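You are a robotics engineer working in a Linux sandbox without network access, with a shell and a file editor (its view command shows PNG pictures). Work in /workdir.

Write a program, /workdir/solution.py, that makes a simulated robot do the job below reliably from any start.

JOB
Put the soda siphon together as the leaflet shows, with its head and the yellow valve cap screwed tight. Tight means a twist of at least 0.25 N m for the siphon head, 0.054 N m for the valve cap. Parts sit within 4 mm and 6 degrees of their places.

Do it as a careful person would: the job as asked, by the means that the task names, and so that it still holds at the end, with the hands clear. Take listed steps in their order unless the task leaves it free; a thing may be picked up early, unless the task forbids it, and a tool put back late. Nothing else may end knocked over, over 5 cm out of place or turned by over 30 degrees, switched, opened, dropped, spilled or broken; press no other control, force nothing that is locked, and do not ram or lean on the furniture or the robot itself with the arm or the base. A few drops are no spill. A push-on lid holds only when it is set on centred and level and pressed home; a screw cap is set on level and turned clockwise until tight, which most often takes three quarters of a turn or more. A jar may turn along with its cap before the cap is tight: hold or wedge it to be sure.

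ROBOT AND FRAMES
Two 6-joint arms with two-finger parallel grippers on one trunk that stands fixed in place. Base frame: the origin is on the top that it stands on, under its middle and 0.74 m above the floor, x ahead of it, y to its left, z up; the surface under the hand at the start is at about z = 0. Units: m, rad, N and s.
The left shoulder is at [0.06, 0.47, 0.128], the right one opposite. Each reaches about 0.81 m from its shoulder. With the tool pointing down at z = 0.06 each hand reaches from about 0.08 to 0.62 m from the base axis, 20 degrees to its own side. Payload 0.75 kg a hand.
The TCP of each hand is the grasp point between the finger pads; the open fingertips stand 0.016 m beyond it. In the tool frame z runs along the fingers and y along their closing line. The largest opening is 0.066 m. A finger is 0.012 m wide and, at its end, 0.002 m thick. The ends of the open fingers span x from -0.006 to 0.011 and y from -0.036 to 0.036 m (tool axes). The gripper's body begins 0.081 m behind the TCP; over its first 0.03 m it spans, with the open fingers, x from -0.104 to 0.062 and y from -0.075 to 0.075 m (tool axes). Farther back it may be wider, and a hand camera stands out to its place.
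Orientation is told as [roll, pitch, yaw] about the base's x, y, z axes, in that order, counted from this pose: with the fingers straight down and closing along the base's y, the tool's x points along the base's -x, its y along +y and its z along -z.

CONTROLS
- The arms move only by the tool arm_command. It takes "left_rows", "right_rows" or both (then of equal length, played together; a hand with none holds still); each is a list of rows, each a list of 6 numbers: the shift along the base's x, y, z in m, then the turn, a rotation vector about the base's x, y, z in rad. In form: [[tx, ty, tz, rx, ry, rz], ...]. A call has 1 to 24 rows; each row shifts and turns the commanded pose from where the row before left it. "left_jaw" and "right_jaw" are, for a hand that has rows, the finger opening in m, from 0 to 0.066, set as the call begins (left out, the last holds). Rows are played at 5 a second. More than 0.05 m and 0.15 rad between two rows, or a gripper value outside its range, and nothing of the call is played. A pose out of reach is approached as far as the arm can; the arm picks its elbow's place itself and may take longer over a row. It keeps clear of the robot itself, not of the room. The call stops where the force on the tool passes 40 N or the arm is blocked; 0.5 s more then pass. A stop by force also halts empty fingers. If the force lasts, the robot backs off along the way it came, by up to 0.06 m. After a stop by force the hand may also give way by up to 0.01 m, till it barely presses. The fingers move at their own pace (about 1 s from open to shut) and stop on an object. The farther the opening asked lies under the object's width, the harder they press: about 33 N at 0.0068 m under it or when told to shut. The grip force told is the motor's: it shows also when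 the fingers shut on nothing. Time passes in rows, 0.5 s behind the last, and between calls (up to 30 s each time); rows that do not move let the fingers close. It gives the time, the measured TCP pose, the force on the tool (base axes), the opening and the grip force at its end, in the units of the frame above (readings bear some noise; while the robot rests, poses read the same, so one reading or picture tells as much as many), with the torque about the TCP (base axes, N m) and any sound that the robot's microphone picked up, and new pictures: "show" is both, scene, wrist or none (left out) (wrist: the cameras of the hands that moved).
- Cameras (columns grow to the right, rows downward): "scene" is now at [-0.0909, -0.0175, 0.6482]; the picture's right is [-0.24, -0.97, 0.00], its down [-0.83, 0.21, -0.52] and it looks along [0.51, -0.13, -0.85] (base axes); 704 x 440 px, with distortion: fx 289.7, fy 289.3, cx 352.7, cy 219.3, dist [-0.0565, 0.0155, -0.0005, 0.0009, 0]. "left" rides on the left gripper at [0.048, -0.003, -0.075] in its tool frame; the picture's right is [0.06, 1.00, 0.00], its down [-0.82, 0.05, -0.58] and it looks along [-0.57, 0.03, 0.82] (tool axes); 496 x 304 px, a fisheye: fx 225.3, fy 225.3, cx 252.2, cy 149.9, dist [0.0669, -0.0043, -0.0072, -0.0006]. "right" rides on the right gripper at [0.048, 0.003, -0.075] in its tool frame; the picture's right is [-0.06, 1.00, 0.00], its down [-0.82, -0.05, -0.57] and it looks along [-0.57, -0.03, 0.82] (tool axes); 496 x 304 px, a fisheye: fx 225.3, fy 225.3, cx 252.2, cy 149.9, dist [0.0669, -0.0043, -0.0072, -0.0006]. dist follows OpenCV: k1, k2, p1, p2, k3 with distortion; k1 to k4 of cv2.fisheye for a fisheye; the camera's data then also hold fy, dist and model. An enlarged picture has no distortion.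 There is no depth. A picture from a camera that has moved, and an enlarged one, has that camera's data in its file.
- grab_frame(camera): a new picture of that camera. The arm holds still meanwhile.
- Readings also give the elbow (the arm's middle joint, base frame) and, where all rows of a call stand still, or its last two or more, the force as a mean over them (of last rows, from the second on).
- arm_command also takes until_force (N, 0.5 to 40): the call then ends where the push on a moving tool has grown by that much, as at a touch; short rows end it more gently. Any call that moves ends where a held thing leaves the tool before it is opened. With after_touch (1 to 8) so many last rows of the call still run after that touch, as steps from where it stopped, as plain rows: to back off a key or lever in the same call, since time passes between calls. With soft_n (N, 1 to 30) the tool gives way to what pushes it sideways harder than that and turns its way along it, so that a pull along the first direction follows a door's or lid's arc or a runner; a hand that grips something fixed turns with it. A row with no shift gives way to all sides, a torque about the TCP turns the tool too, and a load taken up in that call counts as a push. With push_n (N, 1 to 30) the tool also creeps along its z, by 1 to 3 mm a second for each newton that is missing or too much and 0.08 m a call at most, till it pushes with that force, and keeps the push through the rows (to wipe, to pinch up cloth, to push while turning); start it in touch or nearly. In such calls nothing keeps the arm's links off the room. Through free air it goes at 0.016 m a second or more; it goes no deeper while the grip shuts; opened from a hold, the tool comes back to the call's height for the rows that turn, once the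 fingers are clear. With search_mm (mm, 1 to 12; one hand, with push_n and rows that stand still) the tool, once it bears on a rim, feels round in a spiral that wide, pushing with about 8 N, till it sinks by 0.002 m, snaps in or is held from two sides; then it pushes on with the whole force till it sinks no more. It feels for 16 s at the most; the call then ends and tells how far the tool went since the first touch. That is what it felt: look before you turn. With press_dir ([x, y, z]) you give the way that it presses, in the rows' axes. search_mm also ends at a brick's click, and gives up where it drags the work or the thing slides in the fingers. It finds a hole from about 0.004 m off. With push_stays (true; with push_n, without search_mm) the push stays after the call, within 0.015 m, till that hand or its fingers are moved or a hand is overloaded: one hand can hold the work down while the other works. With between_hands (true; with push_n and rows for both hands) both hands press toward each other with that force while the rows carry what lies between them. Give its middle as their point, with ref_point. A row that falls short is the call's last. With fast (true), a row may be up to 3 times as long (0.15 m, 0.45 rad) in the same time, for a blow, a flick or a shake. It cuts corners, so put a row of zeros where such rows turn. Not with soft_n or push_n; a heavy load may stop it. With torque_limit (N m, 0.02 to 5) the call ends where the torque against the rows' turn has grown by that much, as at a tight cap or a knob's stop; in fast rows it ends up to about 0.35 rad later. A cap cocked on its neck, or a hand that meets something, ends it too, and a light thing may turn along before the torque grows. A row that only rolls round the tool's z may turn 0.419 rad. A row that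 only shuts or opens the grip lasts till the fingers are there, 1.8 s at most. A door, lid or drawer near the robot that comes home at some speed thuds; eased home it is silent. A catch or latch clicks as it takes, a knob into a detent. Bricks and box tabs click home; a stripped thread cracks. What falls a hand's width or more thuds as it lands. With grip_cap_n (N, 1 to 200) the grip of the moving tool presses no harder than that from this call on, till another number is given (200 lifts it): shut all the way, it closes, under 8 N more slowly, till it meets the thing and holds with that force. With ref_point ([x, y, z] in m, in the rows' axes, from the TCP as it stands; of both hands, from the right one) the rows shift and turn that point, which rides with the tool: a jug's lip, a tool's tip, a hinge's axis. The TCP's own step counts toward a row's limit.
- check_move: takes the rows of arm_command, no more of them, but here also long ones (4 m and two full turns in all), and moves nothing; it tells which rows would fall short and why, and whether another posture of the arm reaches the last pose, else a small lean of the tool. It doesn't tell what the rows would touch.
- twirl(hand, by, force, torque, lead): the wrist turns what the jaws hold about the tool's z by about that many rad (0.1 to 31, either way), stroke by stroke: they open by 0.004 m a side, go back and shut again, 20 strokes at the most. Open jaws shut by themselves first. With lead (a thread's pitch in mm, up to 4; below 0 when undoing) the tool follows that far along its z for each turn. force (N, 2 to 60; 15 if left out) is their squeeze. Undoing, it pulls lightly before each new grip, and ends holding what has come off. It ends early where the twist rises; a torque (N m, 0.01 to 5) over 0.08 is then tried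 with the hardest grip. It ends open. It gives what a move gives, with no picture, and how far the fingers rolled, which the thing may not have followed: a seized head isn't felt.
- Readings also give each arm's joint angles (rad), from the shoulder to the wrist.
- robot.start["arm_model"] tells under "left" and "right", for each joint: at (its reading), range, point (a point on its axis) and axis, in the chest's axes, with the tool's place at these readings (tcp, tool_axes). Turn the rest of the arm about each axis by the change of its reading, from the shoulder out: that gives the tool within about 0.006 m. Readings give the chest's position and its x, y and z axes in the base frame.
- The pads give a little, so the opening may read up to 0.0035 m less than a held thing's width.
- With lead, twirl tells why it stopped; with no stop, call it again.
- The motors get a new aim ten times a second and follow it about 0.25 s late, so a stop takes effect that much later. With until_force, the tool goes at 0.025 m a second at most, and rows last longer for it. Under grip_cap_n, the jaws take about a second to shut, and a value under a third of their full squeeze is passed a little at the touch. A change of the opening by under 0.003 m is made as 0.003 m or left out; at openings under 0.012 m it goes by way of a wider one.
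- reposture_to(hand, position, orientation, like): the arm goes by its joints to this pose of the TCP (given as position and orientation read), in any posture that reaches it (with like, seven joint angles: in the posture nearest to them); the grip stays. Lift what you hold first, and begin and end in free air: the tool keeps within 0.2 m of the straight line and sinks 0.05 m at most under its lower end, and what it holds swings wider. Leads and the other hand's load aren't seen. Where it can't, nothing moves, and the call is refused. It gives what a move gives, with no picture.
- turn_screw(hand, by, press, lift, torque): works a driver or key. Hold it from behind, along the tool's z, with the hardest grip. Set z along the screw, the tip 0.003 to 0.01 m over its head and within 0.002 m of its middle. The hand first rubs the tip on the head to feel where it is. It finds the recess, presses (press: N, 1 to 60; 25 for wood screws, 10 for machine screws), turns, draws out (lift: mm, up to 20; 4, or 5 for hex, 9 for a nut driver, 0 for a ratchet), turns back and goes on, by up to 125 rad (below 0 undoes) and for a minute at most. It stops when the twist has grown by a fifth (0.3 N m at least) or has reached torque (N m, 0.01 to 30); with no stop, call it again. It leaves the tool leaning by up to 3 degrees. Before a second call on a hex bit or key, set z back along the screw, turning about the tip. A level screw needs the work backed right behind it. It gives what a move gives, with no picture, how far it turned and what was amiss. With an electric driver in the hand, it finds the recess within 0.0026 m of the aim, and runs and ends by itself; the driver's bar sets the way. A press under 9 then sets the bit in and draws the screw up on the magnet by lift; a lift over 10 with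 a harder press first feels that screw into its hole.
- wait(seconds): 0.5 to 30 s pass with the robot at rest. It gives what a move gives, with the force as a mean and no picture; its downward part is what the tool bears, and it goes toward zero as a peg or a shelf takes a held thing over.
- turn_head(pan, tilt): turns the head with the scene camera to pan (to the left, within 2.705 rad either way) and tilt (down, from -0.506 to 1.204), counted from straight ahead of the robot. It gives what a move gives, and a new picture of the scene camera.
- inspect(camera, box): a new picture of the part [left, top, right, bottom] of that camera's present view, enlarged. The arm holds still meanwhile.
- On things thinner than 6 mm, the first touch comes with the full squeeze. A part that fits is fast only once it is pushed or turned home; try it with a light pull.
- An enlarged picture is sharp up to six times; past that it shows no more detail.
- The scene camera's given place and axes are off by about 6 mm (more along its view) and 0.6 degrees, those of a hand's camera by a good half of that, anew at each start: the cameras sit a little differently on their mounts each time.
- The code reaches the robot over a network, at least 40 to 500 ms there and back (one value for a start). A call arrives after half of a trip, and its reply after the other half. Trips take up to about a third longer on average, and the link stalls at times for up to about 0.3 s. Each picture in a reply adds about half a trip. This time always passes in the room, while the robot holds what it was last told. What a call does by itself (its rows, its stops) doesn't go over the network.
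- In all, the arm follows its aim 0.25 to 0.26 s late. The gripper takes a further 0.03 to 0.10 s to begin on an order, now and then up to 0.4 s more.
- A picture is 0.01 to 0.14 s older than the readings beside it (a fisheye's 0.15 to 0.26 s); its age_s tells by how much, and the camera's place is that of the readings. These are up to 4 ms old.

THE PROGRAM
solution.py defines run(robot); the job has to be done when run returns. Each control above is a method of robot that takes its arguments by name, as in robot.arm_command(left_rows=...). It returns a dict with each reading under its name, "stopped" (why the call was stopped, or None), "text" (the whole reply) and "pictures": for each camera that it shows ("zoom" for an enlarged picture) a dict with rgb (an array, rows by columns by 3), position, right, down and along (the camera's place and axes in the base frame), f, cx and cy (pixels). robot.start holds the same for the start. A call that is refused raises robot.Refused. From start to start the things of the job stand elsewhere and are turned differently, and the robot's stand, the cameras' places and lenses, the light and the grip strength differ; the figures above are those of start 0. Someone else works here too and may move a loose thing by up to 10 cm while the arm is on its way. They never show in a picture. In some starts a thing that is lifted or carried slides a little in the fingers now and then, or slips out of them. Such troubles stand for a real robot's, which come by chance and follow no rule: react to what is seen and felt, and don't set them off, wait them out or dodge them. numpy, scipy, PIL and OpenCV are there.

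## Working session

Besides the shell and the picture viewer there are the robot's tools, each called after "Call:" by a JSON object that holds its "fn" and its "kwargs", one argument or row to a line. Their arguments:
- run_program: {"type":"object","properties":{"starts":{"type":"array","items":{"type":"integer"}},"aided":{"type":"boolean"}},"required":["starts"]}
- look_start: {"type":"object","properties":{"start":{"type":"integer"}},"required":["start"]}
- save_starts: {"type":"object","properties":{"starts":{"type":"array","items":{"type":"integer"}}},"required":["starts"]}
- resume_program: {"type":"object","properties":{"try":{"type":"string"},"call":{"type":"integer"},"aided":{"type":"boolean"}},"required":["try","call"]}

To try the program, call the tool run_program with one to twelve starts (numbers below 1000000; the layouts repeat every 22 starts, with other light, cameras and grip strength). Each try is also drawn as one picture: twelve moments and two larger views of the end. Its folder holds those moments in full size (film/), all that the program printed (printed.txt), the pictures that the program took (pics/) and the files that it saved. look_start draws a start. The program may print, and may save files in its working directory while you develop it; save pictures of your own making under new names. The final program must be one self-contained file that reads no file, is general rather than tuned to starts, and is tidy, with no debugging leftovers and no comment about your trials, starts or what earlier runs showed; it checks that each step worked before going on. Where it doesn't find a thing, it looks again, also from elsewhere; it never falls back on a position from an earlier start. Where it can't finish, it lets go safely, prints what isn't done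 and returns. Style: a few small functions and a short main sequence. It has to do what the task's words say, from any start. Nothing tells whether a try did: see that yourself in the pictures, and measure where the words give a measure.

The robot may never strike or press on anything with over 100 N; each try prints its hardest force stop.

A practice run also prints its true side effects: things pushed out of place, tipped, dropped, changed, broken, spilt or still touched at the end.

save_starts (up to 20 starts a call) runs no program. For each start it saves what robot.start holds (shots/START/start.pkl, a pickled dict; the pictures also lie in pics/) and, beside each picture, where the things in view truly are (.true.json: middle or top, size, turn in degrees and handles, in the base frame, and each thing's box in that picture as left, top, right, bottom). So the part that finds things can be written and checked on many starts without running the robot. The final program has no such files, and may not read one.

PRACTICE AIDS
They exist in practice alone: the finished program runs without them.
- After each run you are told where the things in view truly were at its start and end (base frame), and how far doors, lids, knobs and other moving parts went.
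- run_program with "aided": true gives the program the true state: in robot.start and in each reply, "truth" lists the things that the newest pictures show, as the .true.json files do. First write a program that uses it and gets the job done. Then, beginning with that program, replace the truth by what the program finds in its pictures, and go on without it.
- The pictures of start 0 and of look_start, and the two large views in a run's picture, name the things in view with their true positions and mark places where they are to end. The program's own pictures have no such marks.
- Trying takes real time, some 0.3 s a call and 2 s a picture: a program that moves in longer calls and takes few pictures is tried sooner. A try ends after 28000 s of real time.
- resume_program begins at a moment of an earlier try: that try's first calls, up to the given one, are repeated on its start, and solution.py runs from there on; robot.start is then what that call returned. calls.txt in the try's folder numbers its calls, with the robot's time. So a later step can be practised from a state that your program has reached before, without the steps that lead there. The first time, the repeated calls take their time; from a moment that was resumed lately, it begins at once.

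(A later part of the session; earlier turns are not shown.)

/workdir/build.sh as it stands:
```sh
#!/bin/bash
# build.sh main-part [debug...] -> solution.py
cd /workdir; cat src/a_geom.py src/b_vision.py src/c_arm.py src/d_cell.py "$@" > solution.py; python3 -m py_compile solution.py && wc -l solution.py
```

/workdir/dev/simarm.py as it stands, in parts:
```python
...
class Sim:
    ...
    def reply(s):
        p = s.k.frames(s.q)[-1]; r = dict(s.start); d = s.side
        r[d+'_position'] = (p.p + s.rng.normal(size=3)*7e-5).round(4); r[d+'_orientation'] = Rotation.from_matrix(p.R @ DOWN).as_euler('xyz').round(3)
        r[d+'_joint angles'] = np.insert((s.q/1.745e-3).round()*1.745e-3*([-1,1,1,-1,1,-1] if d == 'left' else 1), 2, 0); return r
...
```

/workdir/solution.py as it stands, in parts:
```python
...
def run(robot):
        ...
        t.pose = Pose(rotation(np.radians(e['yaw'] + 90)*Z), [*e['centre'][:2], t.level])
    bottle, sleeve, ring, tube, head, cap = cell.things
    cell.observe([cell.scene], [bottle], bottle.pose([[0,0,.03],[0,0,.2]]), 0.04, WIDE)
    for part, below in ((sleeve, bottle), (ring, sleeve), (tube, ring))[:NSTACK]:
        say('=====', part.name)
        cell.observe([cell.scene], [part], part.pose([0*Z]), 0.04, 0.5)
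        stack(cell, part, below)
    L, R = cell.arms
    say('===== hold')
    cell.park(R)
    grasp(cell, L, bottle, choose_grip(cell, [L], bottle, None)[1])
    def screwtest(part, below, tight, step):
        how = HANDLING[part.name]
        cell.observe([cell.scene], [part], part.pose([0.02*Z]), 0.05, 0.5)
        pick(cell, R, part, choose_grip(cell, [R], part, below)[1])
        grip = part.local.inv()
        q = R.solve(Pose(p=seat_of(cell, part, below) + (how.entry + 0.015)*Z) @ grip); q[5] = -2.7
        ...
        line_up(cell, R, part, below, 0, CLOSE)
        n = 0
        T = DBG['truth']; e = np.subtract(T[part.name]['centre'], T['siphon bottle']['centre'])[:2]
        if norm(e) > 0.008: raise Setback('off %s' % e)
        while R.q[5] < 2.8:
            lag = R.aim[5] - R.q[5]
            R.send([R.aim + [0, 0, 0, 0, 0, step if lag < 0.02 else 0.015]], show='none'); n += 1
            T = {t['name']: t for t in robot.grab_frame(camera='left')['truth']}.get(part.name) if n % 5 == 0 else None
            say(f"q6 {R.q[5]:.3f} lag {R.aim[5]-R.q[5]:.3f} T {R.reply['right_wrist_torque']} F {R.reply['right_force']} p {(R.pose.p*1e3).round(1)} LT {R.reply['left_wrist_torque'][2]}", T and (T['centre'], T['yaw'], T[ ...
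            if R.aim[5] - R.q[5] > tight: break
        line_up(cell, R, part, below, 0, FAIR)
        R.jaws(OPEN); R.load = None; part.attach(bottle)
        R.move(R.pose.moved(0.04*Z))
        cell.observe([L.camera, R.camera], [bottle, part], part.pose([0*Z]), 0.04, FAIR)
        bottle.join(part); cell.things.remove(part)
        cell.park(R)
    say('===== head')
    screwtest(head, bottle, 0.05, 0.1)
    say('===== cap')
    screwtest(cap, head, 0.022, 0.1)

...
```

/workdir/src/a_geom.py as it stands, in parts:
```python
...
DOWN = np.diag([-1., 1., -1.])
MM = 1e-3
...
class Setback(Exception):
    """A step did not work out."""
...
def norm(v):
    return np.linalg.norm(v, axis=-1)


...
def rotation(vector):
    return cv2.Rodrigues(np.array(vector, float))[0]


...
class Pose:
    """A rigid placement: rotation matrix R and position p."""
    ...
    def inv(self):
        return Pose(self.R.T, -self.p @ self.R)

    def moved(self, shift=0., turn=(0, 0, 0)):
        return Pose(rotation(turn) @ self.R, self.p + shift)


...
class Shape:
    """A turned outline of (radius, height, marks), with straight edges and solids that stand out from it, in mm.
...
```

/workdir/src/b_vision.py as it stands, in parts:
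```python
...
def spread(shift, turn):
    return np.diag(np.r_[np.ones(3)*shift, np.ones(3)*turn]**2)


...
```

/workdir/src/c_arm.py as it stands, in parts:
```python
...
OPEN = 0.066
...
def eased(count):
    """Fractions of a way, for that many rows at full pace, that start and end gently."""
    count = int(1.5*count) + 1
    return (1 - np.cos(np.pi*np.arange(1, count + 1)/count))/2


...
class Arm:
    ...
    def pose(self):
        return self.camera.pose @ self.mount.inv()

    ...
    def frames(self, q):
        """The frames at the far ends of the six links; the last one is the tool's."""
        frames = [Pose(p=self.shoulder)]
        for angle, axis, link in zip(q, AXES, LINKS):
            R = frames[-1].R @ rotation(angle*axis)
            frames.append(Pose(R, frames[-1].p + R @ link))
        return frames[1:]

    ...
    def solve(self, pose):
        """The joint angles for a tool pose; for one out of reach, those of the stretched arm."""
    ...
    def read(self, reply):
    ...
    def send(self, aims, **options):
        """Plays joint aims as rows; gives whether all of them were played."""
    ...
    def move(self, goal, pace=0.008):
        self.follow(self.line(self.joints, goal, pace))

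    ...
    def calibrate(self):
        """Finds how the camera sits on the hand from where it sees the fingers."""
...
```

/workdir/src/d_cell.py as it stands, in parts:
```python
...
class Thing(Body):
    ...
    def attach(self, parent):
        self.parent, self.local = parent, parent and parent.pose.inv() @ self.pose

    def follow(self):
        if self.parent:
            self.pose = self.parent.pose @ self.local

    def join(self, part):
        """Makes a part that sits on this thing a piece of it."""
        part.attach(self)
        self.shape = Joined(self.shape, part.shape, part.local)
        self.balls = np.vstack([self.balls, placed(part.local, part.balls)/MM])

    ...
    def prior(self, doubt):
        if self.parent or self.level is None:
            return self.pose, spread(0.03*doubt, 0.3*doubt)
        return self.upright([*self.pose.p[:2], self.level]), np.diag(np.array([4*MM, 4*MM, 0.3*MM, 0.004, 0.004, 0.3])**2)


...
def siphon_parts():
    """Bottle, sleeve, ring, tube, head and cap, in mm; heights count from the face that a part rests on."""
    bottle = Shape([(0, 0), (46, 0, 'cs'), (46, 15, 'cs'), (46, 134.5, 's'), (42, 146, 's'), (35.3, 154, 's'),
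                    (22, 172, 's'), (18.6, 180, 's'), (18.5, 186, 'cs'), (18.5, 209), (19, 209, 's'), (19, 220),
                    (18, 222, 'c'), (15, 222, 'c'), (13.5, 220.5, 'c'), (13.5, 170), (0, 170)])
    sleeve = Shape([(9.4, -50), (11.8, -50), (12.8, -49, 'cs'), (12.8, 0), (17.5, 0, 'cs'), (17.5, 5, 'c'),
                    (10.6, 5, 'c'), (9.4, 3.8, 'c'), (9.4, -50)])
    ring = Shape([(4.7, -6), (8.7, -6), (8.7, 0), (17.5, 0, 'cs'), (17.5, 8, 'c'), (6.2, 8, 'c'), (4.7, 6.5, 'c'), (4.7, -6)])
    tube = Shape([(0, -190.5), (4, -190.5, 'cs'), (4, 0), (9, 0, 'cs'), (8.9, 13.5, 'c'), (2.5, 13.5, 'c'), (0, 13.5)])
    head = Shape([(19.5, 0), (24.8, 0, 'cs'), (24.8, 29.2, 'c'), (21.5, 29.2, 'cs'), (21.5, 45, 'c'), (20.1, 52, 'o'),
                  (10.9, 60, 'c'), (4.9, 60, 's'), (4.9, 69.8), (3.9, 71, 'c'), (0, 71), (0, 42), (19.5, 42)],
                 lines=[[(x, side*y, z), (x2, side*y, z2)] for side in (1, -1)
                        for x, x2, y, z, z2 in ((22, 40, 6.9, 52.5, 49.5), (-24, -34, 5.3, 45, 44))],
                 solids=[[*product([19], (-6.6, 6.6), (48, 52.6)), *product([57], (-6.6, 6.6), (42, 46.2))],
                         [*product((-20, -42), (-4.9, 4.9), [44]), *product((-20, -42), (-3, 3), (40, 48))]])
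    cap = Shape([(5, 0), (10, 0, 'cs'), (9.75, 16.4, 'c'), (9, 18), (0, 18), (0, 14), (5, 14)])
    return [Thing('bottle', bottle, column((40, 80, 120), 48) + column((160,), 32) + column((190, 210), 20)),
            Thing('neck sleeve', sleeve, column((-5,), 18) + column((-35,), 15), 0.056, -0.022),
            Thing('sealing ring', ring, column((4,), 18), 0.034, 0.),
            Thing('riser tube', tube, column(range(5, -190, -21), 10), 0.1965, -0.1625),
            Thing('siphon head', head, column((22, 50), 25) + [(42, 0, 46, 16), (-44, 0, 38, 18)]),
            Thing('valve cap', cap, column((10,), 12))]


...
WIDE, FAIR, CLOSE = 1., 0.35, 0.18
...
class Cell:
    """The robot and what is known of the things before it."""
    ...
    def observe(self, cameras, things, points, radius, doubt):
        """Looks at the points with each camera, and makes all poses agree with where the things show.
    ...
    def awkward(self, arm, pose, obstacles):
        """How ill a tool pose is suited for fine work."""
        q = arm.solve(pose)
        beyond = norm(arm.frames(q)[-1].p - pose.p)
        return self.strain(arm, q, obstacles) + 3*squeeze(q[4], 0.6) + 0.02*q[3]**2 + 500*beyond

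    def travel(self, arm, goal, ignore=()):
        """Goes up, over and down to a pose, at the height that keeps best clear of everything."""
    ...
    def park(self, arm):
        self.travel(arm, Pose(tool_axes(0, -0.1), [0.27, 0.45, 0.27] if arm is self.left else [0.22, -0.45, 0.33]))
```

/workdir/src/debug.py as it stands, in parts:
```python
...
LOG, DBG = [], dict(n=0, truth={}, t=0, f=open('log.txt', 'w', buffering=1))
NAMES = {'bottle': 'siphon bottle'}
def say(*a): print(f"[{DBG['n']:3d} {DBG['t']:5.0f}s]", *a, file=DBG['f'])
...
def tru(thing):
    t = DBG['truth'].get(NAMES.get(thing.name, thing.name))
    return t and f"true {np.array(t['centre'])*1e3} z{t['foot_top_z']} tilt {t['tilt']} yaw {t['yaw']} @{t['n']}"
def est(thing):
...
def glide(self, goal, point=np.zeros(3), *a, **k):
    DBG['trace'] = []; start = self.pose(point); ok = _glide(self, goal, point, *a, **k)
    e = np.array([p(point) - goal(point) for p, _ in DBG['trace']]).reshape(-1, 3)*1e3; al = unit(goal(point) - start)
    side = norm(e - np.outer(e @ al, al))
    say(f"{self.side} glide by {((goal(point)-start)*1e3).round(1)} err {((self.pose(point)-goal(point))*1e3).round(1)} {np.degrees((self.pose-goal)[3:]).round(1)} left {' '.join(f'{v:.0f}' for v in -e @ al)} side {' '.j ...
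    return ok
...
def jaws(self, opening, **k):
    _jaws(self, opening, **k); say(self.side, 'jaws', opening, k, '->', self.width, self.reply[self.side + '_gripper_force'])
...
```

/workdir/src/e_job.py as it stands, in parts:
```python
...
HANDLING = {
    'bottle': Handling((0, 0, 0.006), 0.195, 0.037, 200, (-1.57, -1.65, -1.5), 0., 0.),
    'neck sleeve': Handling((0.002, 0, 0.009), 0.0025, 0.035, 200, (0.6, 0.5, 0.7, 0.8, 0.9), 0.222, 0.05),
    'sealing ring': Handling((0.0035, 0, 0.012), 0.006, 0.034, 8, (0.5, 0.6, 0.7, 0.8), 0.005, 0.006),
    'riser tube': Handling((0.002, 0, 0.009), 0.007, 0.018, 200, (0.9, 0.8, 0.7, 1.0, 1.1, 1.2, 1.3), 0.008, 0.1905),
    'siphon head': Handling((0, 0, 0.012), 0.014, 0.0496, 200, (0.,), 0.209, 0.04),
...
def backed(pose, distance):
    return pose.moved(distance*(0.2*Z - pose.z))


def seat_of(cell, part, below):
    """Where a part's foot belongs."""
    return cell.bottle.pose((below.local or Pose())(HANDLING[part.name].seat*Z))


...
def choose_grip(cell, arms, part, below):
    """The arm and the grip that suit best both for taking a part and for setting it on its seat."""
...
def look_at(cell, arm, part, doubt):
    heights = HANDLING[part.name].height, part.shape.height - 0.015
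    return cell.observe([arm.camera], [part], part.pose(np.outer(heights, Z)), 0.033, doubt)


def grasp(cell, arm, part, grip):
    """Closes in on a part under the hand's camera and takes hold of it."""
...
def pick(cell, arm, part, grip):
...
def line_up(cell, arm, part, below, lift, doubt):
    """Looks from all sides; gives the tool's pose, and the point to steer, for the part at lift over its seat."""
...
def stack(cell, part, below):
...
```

```bash
cd /workdir; python3 - <<'E'
import re
p='src/d_cell.py'; s=open(p).read()
s=s.replace("""    cap = Shape([(5, 0), (10, 0, 'cs'), (9.75, 16.4, 'c'), (9, 18), (0, 18), (0, 14), (5, 14)])""",
"""    cap = Shape([(5, 0), (9.85, 0, 'cs'), (9.9, 16.5, 'o'), (9.72, 17.22, 'o'), (9.21, 17.76, 'o'), (8.4, 18, 'o'),
                 (0, 18), (0, 14), (5, 14)])""")
s=s.replace("return self.pose, spread(0.03*doubt, 0.3*doubt)","return self.pose, spread(0.03*doubt, 0.06*doubt)")
open(p,'w').write(s)
E
cat > src/t1.py <<'E'
def approach(cell, arm, part, below):
    """Brings a threaded part over its seat with the wrist wound back, and sets it on."""
    how = HANDLING[part.name]
    q = arm.solve(Pose(p=seat_of(cell, part, below) + (how.entry + 0.012)*Z) @ part.local.inv())
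    over, obstacles = arm.frames(np.r_[q[:5], -2.7])[-1], cell.obstacles(arm)
    beside = [over @ Pose(p=[-0.02, y, 0]) for y in (-0.07, 0.07)] if how.entry > 0.02 else [over]
    cell.travel(arm, min(beside, key=lambda pose: cell.awkward(arm, pose, obstacles) + norm(pose.p - arm.shoulder)))
    look_at(cell, arm, cell.bottle, WIDE)
    look_at(cell, arm, part, FAIR)
    arm.move(over)
    arm.glide(*line_up(cell, arm, part, below, how.entry + 0.005, FAIR))
    if how.entry > 0.02:
        arm.glide(*line_up(cell, arm, part, below, 0.018, CLOSE))
    arm.glide(*line_up(cell, arm, part, below, -0.003, CLOSE), step=2*MM, give=6*MM)
    line_up(cell, arm, part, below, 0, CLOSE)


def run(robot):
    cell = Cell(robot)
    for arm in cell.arms:
        arm.move(Pose(DOWN, arm.pose.p - 0.03*X + 0.03*np.sign(arm.shoulder[1])*Y), 0.02)
        cell.park(arm)
        arm.calibrate()
    robot.grab_frame(camera='scene')
    for t in cell.things:
        e = DBG['truth'][NAMES.get(t.name, t.name)]
        t.pose = Pose(rotation(np.radians(e['yaw'] + 90)*Z), [*e['centre'][:2], t.level])
    bottle, sleeve, ring, tube, head, cap = cell.things
    cell.observe([cell.scene], [bottle], bottle.pose([[0,0,.03],[0,0,.2]]), 0.04, WIDE)
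    for part, below in ((sleeve, bottle), (ring, sleeve), (tube, ring))[:NSTACK]:
        say('=====', part.name)
        cell.observe([cell.scene], [part], part.pose([0*Z]), 0.04, 0.5)
        stack(cell, part, below)
    L, R = cell.arms
    say('===== hold')
    cell.park(R)
    grasp(cell, L, bottle, choose_grip(cell, [L], bottle, None)[1])
    def tell(part):
        T = {t['name']: t for t in robot.grab_frame(camera='left')['truth']}.get(part.name)
        say(f"q6 {R.q[5]:.3f} lag {R.aim[5]-R.q[5]:.3f} T {R.reply['right_wrist_torque']} F {R.reply['right_force']} p {(R.pose.p*1e3).round(1)} LT {R.reply['left_wrist_torque'][2]}", T and (T['centre'], T['foot_top_z'], T['yaw'], T['tilt']) or '')
    def screwtest(part, below, limit, top, step):
        how = HANDLING[part.name]
        cell.observe([cell.scene], [part], part.pose([0.02*Z]), 0.05, 0.5)
        pick(cell, R, part, choose_grip(cell, [R], part, below)[1])
        approach(cell, R, part, below)
        T = DBG['truth']; e = np.subtract(T[part.name]['centre'], T['siphon bottle']['centre'])[:2]
        if norm(e) > 0.008: raise Setback('off %s' % e)
        free = True
        for stroke in range(6):
            while free and R.q[5] < 2.7:
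                n = min(24, int((2.85 - R.aim[5])/step))
                free = R.send([R.aim + [0, 0, 0, 0, 0, step*(i + 1)] for i in range(n)], torque_limit=limit)
                tell(part)
            if not free: break
            there, back = R.pose, np.pi if part is head else 5.4
            R.jaws(min(OPEN, how.width + 0.02)); R.load = None
            if part is head: R.glide(there.moved(0.048*Z), step=6*MM)
            R.follow(R.joints + np.outer(eased(back*6), [0, 0, 0, 0, 0, -back]))
            R.glide(there @ Pose(rotation(-back*Z)), step=5*MM)
            R.jaws(0., grip_cap_n=how.force); part.attach(R); R.load = part
            tell(part)
        say('--- probing')
        for i in range(30):
            R.send([R.aim + [0, 0, 0, 0, 0, step/4]]*2); tell(part)
            if R.aim[5] - R.q[5] > top: break
        line_up(cell, R, part, below, 0, FAIR)
        R.jaws(min(OPEN, how.width + 0.02)); R.load = None; part.attach(bottle)
        R.move(R.pose.moved((0.048 if part is head else 0.022)*Z))
        cell.observe([L.camera, R.camera], [bottle, part], part.pose([0*Z]), 0.04, FAIR)
        bottle.join(part); cell.things.remove(part)
        cell.park(R)
    say('===== head')
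    screwtest(head, bottle, 0.3, 0.06, 0.04)
    say('===== cap')
    screwtest(cap, head, 0.08, 0.025, 0.04)
    L.jaws(OPEN); L.move(backed(L.pose, 0.06)); cell.park(L)

NSTACK = 3

E
./build.sh src/e_job.py src/t1.py src/debug.py
```

```text
1026 solution.py
```

Call:
{"fn": "run_program", "kwargs": {
  "starts": [3,5],
  "aided": true
}}

```text
start 3: the program ran to its end; ended at 658 s after 387 calls; force stops 0; side effects: siphon bottle is still touched; picture: runs/016_start3/film.png
truly, at the start (base frame, m): siphon bottle middle [0.163, -0.055, 0.111], turned -79.0 degrees; neck sleeve middle [0.212, 0.254, 0.034], turned -98.0 degrees; sealing ring middle [0.202, 0.185, 0.035], turned -98.0 degrees; riser tube middle [0.192, 0.116, 0.108], turned -98.0 degrees; siphon head middle [0.164, -0.209, 0.036], turned -104.0 degrees; valve cap middle [0.19, -0.327, 0.009], turned -119.0 degrees; leaflet middle [0.378, -0.386, 0.133], turned -99.0 degrees; drying block middle [0.202, 0.185, 0.017], turned -98.0 degrees
truly, at the end (base frame, m): siphon bottle middle [0.163, -0.055, 0.111], turned -79.0 degrees; neck sleeve middle [0.163, -0.056, 0.2], turned -21.0 degrees; sealing ring middle [0.163, -0.057, 0.228], turned -11.0 degrees; riser tube middle [0.163, -0.057, 0.147], turned -68.0 degrees; siphon head middle [0.241, -0.208, 0.036], turned -107.0 degrees; valve cap middle [0.19, -0.327, 0.009], turned -119.0 degrees; leaflet middle [0.378, -0.386, 0.133], turned -99.0 degrees; drying block middle [0.201, 0.185, 0.017], turned -98.0 degrees

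         ~~~~^^^^^^^^^^^^
  File "solution.py", line 915, in run
    screwtest(head, bottle, 0.3, 0.06, 0.04)
    ~~~~~~~~~^^^^^^^^^^^^^^^^^^^^^^^^^^^^^^^
  File "solution.py", line 886, in screwtest
    pick(cell, R, part, choose_grip(cell, [R], part, below)[1])
    ~~~~^^^^^^^^^^^^^^^^^^^^^^^^^^^^^^^^^^^^^^^^^^^^^^^^^^^^^^^
  File "solution.py", line 791, in pick
    grasp(cell, arm, part, grip)
    ~~~~~^^^^^^^^^^^^^^^^^^^^^^^
  File "solution.py", line 783, in grasp
    raise Setback(f'the {part.name} is not where it was seen')
<run_path>.Setback: the siphon head is not where it was seen

start 5: the program ran to its end; ended at 1287 s after 691 calls; force stops 0; side effects: siphon bottle is still touched; siphon head is still touched; picture: runs/016_start5/film.png
truly, at the start (base frame, m): siphon bottle middle [0.198, -0.095, 0.111], turned -124.0 degrees; neck sleeve middle [0.135, 0.242, 0.034], turned -94.0 degrees; sealing ring middle [0.13, 0.172, 0.035], turned -94.0 degrees; riser tube middle [0.126, 0.102, 0.108], turned -94.0 degrees; siphon head middle [0.027, -0.153, 0.036], turned -83.0 degrees; valve cap middle [0.185, -0.261, 0.009], turned -126.0 degrees; leaflet middle [0.41, -0.347, 0.133], turned -86.0 degrees; drying block middle [0.13, 0.172, 0.017], turned -94.0 degrees
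truly, at the end (base frame, m): siphon bottle middle [0.197, -0.095, 0.111], turned -129.0 degrees; siphon head middle [0.197, -0.093, 0.243], turned 174.0 degrees; valve cap middle [0.185, -0.261, 0.009], turned -126.0 degrees; leaflet middle [0.41, -0.347, 0.133], turned -86.0 degrees; drying block middle [0.13, 0.172, 0.017], turned -94.0 degrees
ot))
         ~~~~^^^^^^^^^^^^
  File "solution.py", line 917, in run
    screwtest(cap, head, 0.08, 0.025, 0.04)
    ~~~~~~~~~^^^^^^^^^^^^^^^^^^^^^^^^^^^^^^
  File "solution.py", line 886, in screwtest
    pick(cell, R, part, choose_grip(cell, [R], part, below)[1])
    ~~~~^^^^^^^^^^^^^^^^^^^^^^^^^^^^^^^^^^^^^^^^^^^^^^^^^^^^^^^
  File "solution.py", line 791, in pick
    grasp(cell, arm, part, grip)
    ~~~~~^^^^^^^^^^^^^^^^^^^^^^^
  File "solution.py", line 783, in grasp
    raise Setback(f'the {part.name} is not where it was seen')
<run_path>.Setback: the valve cap is not where it was seen
```

```bash
cd /workdir; grep -v "move by" runs/016_start3/log.txt | sed -n '/= neck/,/= hold/p' | cut -c1-260
```

```text
[ 21    52s] ===== neck sleeve
[ 23    54s]   see s.sleeve 0.86/243 d2.1 r0.4  | sleeve rel [ 48.4 310.2  33.5] tilt [-0. -0.] true [ 49. 309.  34.] 0 y-98.0
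[ 25    58s] left jaws 0.061 {} -> 0.061 0.1
[ 30    74s]   see l.sleeve 0.88/216 d10.8 r0.2  | sleeve rel [ 46.9 309.7  33.5] tilt [ 0. -0.] true [ 49. 309.  34.] 0 y-98.0 off[ 0.3  0.7 -0.4 -2.5  1.2  0.2]
[ 33    78s]   see l.sleeve 0.91/248 d4.2 r0.2  | sleeve rel [ 45.7 308.5  33.5] tilt [ 0. -0.] true [ 49. 309.  34.] 0 y-98.0 off[ 0.4  0.6 -0.5 -2.5  1.4  0.3]
[ 42    87s] left glide by [-13.4  -8.9 -26.1] err [ 0.5 -0.6  0.9] [ 0.  -0.2 -0.1] left 28 24 20 17 13 9 4 1 1 side 1.4 1.0 0.6 0.3 0.7 0.3 0.7 0.7 0.8 F [-2.7, 1.1, 0.3] w 0.061
[ 44    88s]   see l.sleeve 0.91/259 d2.3 r0.2  | sleeve rel [ 44.8 308.1  33.5] tilt [-0. -0.] true [ 49. 309.  34.] 0 y-98.0 off[ 0.4  0.5 -0.6 -2.6  1.6  0.2]
[ 48    93s] left glide by [-1.2 -0.3 -1.8] err [-0.   0.1 -0.4] [0.3 0.1 0.6] left -1 -0 -0 -0 side 1.6 0.6 0.7 0.3 F [1.6, 0.5, -2.8] w 0.061
[ 49    95s] left jaws 0.0 {'grip_cap_n': 200} -> 0.0338 19.9
[ 57   102s] left glide by [ 0.  0. 36.] err [ 0.4 -0.3  1.1] [ 0.1 -0.  -0.3] left 29 24 17 10 3 -1 -1 -1 side 0.8 1.1 1.1 1.6 0.6 1.4 0.5 0.5 F [1.6, -0.3, 0.3] w 0.0338
[ 59   104s]   see l.sleeve 0.84/289 d1.5 r0.3  | sleeve rel [ 44.6 307.6  69.7] tilt [-0.3  0.2] true [ 48. 309.  70.] 1 y-99.0 off[ 0.4  0.5 -0.6 -2.4  1.5  0.2]
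[ 65   127s]   see r.bottle 0.89/267 d24.6 r0.3  | bottle rel [  0.   0. 111.] tilt [-0.  0.] true [  0.   0. 111.] 0 y-79.0 off[ 0.6 -0.  -0.3  2.5 -1.8  0.1]
[ 74   154s]   see l.bottle 0.85/238 d8.8 r0.2, l.sleeve 0.77/274 d0.2 r0.3, r.bottle 0.85/207 d3.0 r0.3, r.sleeve 0.31/104 d25.6, s.bottle 0.90/233 d2.3 r0.3, s.sleeve 0.45/105 d1.5  | sleeve rel [  6.3   0.9 280.2] tilt [-1.   1.6] true [  6.   1. 280.] 2 y-
[ 79   160s]   see l.bottle 0.85/239 d0.5 r0.2, l.sleeve 0.79/340 d0.5 r0.4, r.bottle 0.89/264 d1.2 r0.4, r.sleeve 0.93/114 d0.7 r0.5, s.bottle 0.86/228 d1.3 r0.5, s.sleeve 0.58/116 d1.7 r0.5  | sleeve rel [  0.4   1.6 265.5] tilt [0.5 0. ] true [  0.   2. 265
[ 92   174s] left glide by [-0.5 -1.9 -8. ] err [-0.8 -0.5 -0.6] [-0.3 -0.  -0. ] left 6 -1 -2 -2 2 2 3 0 0 1 1 -1 -1 side 1.4 1.1 1.0 1.2 0.4 0.6 1.8 1.0 0.8 2.6 1.9 0.0 0.8 F [-0.1, 2.1, -2.0] w 0.0338
[ 96   175s]   see l.bottle 0.89/256 d0.4 r0.4, l.sleeve 0.84/356 d0.3 r0.5, r.bottle 0.89/263 d0.8 r0.4, r.sleeve 0.79/154 d0.8 r0.6, s.bottle 0.86/195 d0.7 r0.6, s.sleeve 0.58/129 d3.8 r0.6  | sleeve rel [ -1.2  -0.5 256.9] tilt [-0.4 -0.1] true [ -1.  -1. 2
[106   186s] left glide by [  0.9   0.6 -19.4] err [ 0.2 -0.6 -0.1] [ 0.1 -0.  -0. ] left 17 13 7 3 3 -0 -1 -1 -0 -0 side 1.3 0.2 1.3 0.6 0.7 1.1 1.1 1.1 0.3 0.7 F [-0.3, -3.5, -0.3] w 0.0338
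[110   188s]   see l.bottle 0.84/231 d0.3 r0.3, l.sleeve 0.80/294 d0.1 r0.3, r.bottle 0.83/227 d0.7 r0.3, r.sleeve 0.83/150 d1.0 r0.3, s.bottle 0.80/140 d0.8 r0.3, s.sleeve 0.52/81 d3.7 r0.4  | sleeve rel [  0.2  -0.7 237.1] tilt [-0.1 -0. ] true [  0.  -1. 23
[116   195s] left glide by [ -0.5   0.6 -30.6] err [ 0.2 -0.1  0.4] [ 0.6 -0.2  0.1] left 27 16 11 3 0 0 side 0.5 0.5 0.5 0.7 0.3 0.3 F [-0.4, 0.9, -1.0] w 0.0338
[120   196s]   see l.bottle 0.85/175 d0.9 r0.2, l.sleeve 0.80/171 d0.2 r0.2, r.bottle 0.87/189 d0.7 r0.3, r.sleeve 0.76/99 d1.4 r0.3, s.bottle 0.92/62 d3.3 r0.5, s.sleeve 0.66/79 d2.9 r0.5  | sleeve rel [ -0.3   0.3 206.7] tilt [ 0.7 -0.2] true [  0.   0. 207.
[121   200s] left jaws 0.051000000000000004 {} -> 0.0508 0.1
[125   205s]   see r.bottle 0.88/212 d1.0 r0.3, r.sleeve 0.69/214 d1.4 r0.3, l.bottle 0.83/164 d0.1 r0.3, l.sleeve 0.89/249 d0.8 r0.3  | sleeve rel [ -0.7  -0.6 199.6] tilt [0. 0.] true [ -1.  -1. 200.] 0 y-27.0 off[ 0.9 -0.2 -0.1  2.6 -1.6  0.2]
[125   205s] ===== sealing ring
[127   207s]   see s.ring 0.93/197 d1.7 r0.3  | ring rel [ 38.9 241.2  35. ] tilt [-0. -0.] true [ 38. 240.  35.] 0 y-98.0
[132   231s] left jaws 0.06 {} -> 0.0598 0.1
[138   252s]   see l.ring 0.95/161 d1.2 r0.2  | ring rel [ 38.5 240.8  35. ] tilt [ 0. -0.] true [ 38. 240.  35.] 0 y-98.0 off[ 1.6 -0.2  0.  -3.2  0.8 -1.2]
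[141   257s]   see l.ring 0.94/192 d0.2 r0.2  | ring rel [ 38.3 240.7  35. ] tilt [ 0. -0.] true [ 38. 240.  35.] 0 y-98.0 off[ 1.6 -0.2  0.  -3.3  0.9 -1.2]
[153   268s] left glide by [-11.1  -3.  -25.5] err [ 0.2 -0.3  0.9] [-0.2  0.   0.4] left 24 21 18 14 8 5 3 1 1 1 1 1 side 1.6 0.7 0.4 0.2 0.5 0.6 1.5 0.7 0.7 0.6 0.4 0.5 F [4.9, -3.6, 6.2] w 0.0595
[155   269s]   see l.ring 0.90/207 d0.2 r0.2  | ring rel [ 38.3 240.7  35. ] tilt [ 0. -0.] true [ 38. 240.  35.] 0 y-98.0 off[ 1.6 -0.2  0.  -3.3  0.8 -1.2]
[155   269s] left glide by [-0.2  0.5 -0.9] err [ 0.2 -0.5  0.9] [-0.3 -0.   0.4] left  side  F [4.4, -3.3, 6.4] w 0.0595
[156   274s] left jaws 0.0 {'grip_cap_n': 8} -> 0.0317 6.8
[160   278s] left glide by [ 0.  0. 14.] err [ 0.6  0.8 -0.3] [-0.  -0.1 -0.2] left 9 5 1 0 side 0.4 2.3 0.6 1.0 F [-1.3, 1.1, -0.3] w 0.0314
[162   279s]   see l.ring 0.96/149 d0.9 r0.2  | ring rel [ 38.3 241.7  48.6] tilt [-0.1 -0.1] true [ 38. 242.  49.] 0 y-98.0 off[ 1.6 -0.2  0.  -3.3  0.8 -1.2]
[168   302s]   see r.bottle 0.84/268 d0.4 r0.3  | bottle rel [ -0.  -0. 111.] tilt [ 0. -0.] true [  0.   0. 111.] 0 y-79.0 off[ 0.9 -0.2 -0.1  2.6 -1.6  0.1]
[177   328s]   see l.bottle 0.84/243 d2.1 r0.2, l.ring 0.96/112 d0.3 r0.2, r.bottle 0.91/226 d0.7 r0.3, r.ring 0.44/57 d0.9, s.bottle 0.85/160 d0.6 r0.3, s.ring 0.34/40 d4.9  | ring rel [ -1.2  -0.7 262. ] tilt [0.  0.1] true [ -2.   0. 263.] 0 y-19.0 off[ 1.5
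[182   332s]   see l.bottle 0.86/299 d0.7 r0.3, l.ring 0.93/138 d0.2 r0.3, r.bottle 0.85/292 d1.1 r0.3, r.ring 0.97/79 d1.4 r0.3, s.bottle 0.93/124 d1.2 r0.3, s.ring 0.68/51 d5.0 r0.3  | ring rel [ -1.5  -1.  248.9] tilt [0.  0.3] true [ -2.  -1. 249.] 0 y-19.
[186   337s] left glide by [ 1.   0.4 -6.8] err [ 0.2 -0.6  1.5] [ 0.1 -0.1 -0.2] left 3 0 1 1 side 0.4 1.8 0.6 0.6 F [0.3, -0.9, -0.8] w 0.0314
[190   338s]   see l.bottle 0.84/268 d0.2 r0.3, l.ring 0.96/147 d0.5 r0.3, r.bottle 0.81/286 d0.3 r0.3, r.ring 0.95/87 d1.0 r0.3, s.bottle 0.91/121 d0.6 r0.3, s.ring 0.86/59 d4.5 r0.3  | ring rel [ -0.8  -0.9 243.7] tilt [-0. -0.] true [ -1.  -1. 244.] 0 y-19.
[206   354s] left glide by [  0.1   0.5 -13.7] err [ 0.8  0.7 -0.7] [-0.6 -0.1  0. ] left 8 7 3 1 0 -1 -2 -2 0 1 1 -0 -1 -1 -1 -1 side 1.3 0.7 0.4 1.7 1.4 1.7 0.5 0.5 1.3 1.1 1.6 1.1 1.2 0.8 0.5 1.0 F [-0.9, 1.4, -1.6] w 0.0314
[210   355s]   see l.bottle 0.86/188 d0.2 r0.2, l.ring 0.87/120 d0.3 r0.2, r.bottle 0.76/202 d0.8 r0.3, r.ring 0.80/97 d2.4 r0.4, s.bottle 0.79/98 d1.3 r0.4, s.ring 0.89/61 d1.2 r0.4  | ring rel [  0.6  -0.2 229.8] tilt [-0.8 -0.2] true [  0.   0. 230.] 1 y-19
[211   360s] left jaws 0.05 {} -> 0.0504 0.1
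[215   364s]   see r.bottle 0.78/250 d0.7 r0.4, r.ring 0.96/179 d0.9 r0.4, l.bottle 0.86/226 d0.4 r0.4, l.ring 0.96/210 d0.4 r0.4  | ring rel [  0.2  -0.3 228.1] tilt [-0.1  0. ] true [  0.  -1. 228.] 0 y-19.0 off[ 1.  -0.2 -0.2  2.6 -1.4  0.2]
[215   364s] ===== riser tube
[217   367s]   see s.tube 0.81/184 d3.7 r0.4  | tube rel [ 28.2 171.4 108. ] tilt [-0. -0.] true [ 29. 171. 108.] 0 y-98.0
[222   388s] right jaws 0.044 {} -> 0.044 0.1
[227   403s]   see r.tube 0.70/135 d8.5 r0.4  | tube rel [ 27.1 170.7 108. ] tilt [ 0. -0.] true [ 29. 171. 108.] 0 y-98.0 off[ 0.6 -0.2 -0.8  2.4 -0.3  0.2]
[230   408s]   see r.tube 0.70/160 d1.7 r0.4  | tube rel [ 26.7 170.4 108. ] tilt [ 0. -0.] true [ 29. 171. 108.] 0 y-98.0 off[ 0.6 -0.2 -0.8  2.5 -0.1  0.3]
[240   418s] right glide by [  9.3  16.2 -18.5] err [ 0.7 -0.4 -0.1] [-0.4 -0.1 -0.1] left 23 19 16 9 7 4 0 -1 -0 -0 side 0.8 1.3 1.0 3.4 0.7 1.2 2.1 1.1 0.7 0.8 F [0.8, -1.6, -2.6] w 0.044
[242   419s]   see r.tube 0.81/156 d1.0 r0.5  | tube rel [ 26.3 170.3 108. ] tilt [ 0.1 -0.1] true [ 29. 171. 108.] 0 y-98.0 off[ 0.6 -0.2 -0.8  2.7  0.2  0.4]
[246   423s] right glide by [-1.1  0.7  0.6] err [-0.4 -0.2  0.6] [-0.5 -0.3 -0.2] left 0 1 -0 -1 side 1.2 0.5 0.5 0.6 F [0.3, -2.0, -1.1] w 0.044
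[247   425s] right jaws 0.0 {'grip_cap_n': 200} -> 0.0166 20.1
[267   443s] right glide by [ 0.  0. 36.] err [-1.4 -1.3 -2.6] [-0.9  0.2 -0.5] left 31 25 20 12 5 -0 -1 -1 -1 -1 -0 -0 1 1 0 0 0 1 1 3 side 0.8 1.2 0.9 0.5 0.8 1.1 2.0 1.1 1.4 1.6 1.0 1.0 1.7 0.7 0.7 1.0 0.8 0.6 1.2 2.0 F [-0.2, -1.8, -1.8] w 0.0166
[269   444s]   see r.tube 0.68/120 d1.0 r0.4  | tube rel [ 24.5 168.2 141.1] tilt [-0.6 -0.1] true [ 27. 168. 143.] 1 y-99.0 off[ 0.5 -0.2 -0.7  2.8  0.3  0.4]
[275   468s]   see l.bottle 0.85/302 d2.0 r0.3  | bottle rel [ -0.  -0. 111.] tilt [ 0. -0.] true [  0.   0. 111.] 0 y-79.0 off[ 1.5 -0.3  0.2 -3.5  0.7 -1.1]
[281   485s]   see l.bottle 0.85/240 d0.3 r0.3, l.tube 0.50/69 d10.4, s.bottle 0.82/251 d0.7 r0.3, s.tube 0.62/71 d15.3 r0.3  | tube rel [  5.5   1.8 376.6] tilt [-0.5 -0.4] true [  8.   1. 368.] 1 y-70.0 off[ 0.5 -0.2 -0.7  2.8  0.3  0.4]
[285   490s]   see l.bottle 0.83/300 d0.4 r0.2, l.tube 0.81/92 d16.8 r0.4, s.bottle 0.79/310 d0.2 r0.4, s.tube 0.95/105 d10.1 r1.0  | tube rel [  2.4  -0.2 343.3] tilt [-0.3 -0.5] true [  2.   0. 342.] 1 y-70.0 off[ 0.5 -0.2 -0.7  2.8  0.3  0.4]
[295   501s] right glide by [-3.2  0.2  1.8] err [ 0.1  0.4 -0.3] [ 0.   0.2 -0. ] left 1 -2 1 0 1 -0 -1 -0 -0 0 side 1.8 1.0 3.1 3.4 1.0 3.6 3.0 2.1 0.8 0.4 F [-0.6, -2.9, -4.8] w 0.0166
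[298   502s]   see l.bottle 0.81/304 d0.2 r0.2, l.tube 0.81/83 d14.7 r0.6, s.bottle 0.78/319 d0.9 r0.6, s.tube 0.98/98 d6.7 r1.2  | tube rel [  0.7   0.1 345.3] tilt [0.1 0. ] true [  0.   0. 345.] 0 y-70.0 off[ 0.5 -0.2 -0.7  2.8  0.3  0.4]
[304   511s] right glide by [ -0.5  -0.5 -20.2] err [-1.  -2.  -0.2] [-1.5  0.2  0.2] left 17 12 11 6 0 -0 side 1.5 2.2 1.4 0.9 0.3 2.2 F [-1.6, -2.9, -7.3] w 0.0166
[307   512s]   see l.bottle 0.56/291 d2.9 r0.5, l.tube 0.96/78 d12.4 r0.5, s.bottle 0.61/329 d4.7 r0.9, s.tube 0.91/103 d8.6 r1.2  | tube rel [ -1.7  -2.3 332.9] tilt [-1.5  0.2] true [ -1.   0. 325.] 1 y-70.0 off[ 0.5 -0.2 -0.7  2.8  0.3  0.4]
[317   525s] right glide by [  0.2  -0.7 -62.8] err [ 0.6 -0.5 -0.6] [-0.6 -0.3  0.1] left 56 48 40 32 24 16 9 1 -0 -1 side 1.5 0.3 0.6 0.4 1.1 0.7 0.6 0.7 0.4 0.8 F [0.4, 1.5, -0.5] w 0.0167
[320   526s]   see l.bottle 0.55/291 d2.5 r0.5, l.tube 0.87/80 d6.7 r0.5, s.bottle 0.58/330 d2.8 r0.9, s.tube 0.92/105 d4.7 r0.9  | tube rel [  0.5  -5.  269.2] tilt [-0.3 -0.5] true [  0.  -3. 261.] 0 y-70.0 off[ 0.5 -0.2 -0.7  2.8  0.3  0.4]
[331   540s] right glide by [ -0.2   0.7 -54.1] err [-0.1 -0.6 -1. ] [-1.4  0.2 -0. ] left 47 39 33 24 18 10 2 1 1 -1 -1 side 1.0 1.0 0.7 0.1 0.3 0.4 0.4 0.3 0.4 0.3 0.6 F [-1.5, -0.8, -2.8] w 0.0167
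[335   541s]   see r.bottle 0.15/183 d3.4, r.tube 0.46/85 d3.5, l.bottle 0.54/278 d0.6 r0.5, l.tube 0.90/74 d6.4 r0.5, s.bottle 0.60/315 d1.4 r0.9, s.tube 0.56/135 d8.0 r0.9  | tube rel [  1.5  -5.7 204.7] tilt [-1.4  0.2] true [  0.  -3. 206.] 1 y-70.0 off[ 0
[343   555s] right glide by [ -0.9  -0.3 -51.1] err [-0.3 -0.5  0.6] [-0.3 -0.4 -0.4] left 44 36 27 21 13 6 1 1 side 0.9 0.5 0.6 0.8 0.4 0.9 0.5 0.6 F [-0.5, 1.9, -1.7] w 0.0167
[347   556s]   see r.bottle 0.65/245 d8.1 r0.6, r.tube 0.85/50 d6.7 r0.6, l.bottle 0.53/291 d3.8 r0.6, l.tube 0.77/68 d1.2 r0.8, s.bottle 0.58/259 d2.8 r0.8, s.tube 0.79/61 d1.7 r0.9  | tube rel [  3.   -3.4 154.4] tilt [ 0.1 -1.2] true [  1.  -4. 155.] 1 y-70
[348   566s] right jaws 0.034 {} -> 0.0337 0.1
[352   570s]   see l.bottle 0.59/324 d0.3 r0.5, l.tube 0.75/97 d1.0 r0.5, r.bottle 0.68/304 d1.9 r0.5, r.tube 0.78/101 d1.0 r0.7  | tube rel [ -0.3  -0.5 146.8] tilt [0.1 0.3] true [  0.  -2. 147.] 0 y-68.0 off[ 1.4 -0.3  0.3 -3.4  0.7 -0.5]
[352   570s] ===== hold
```

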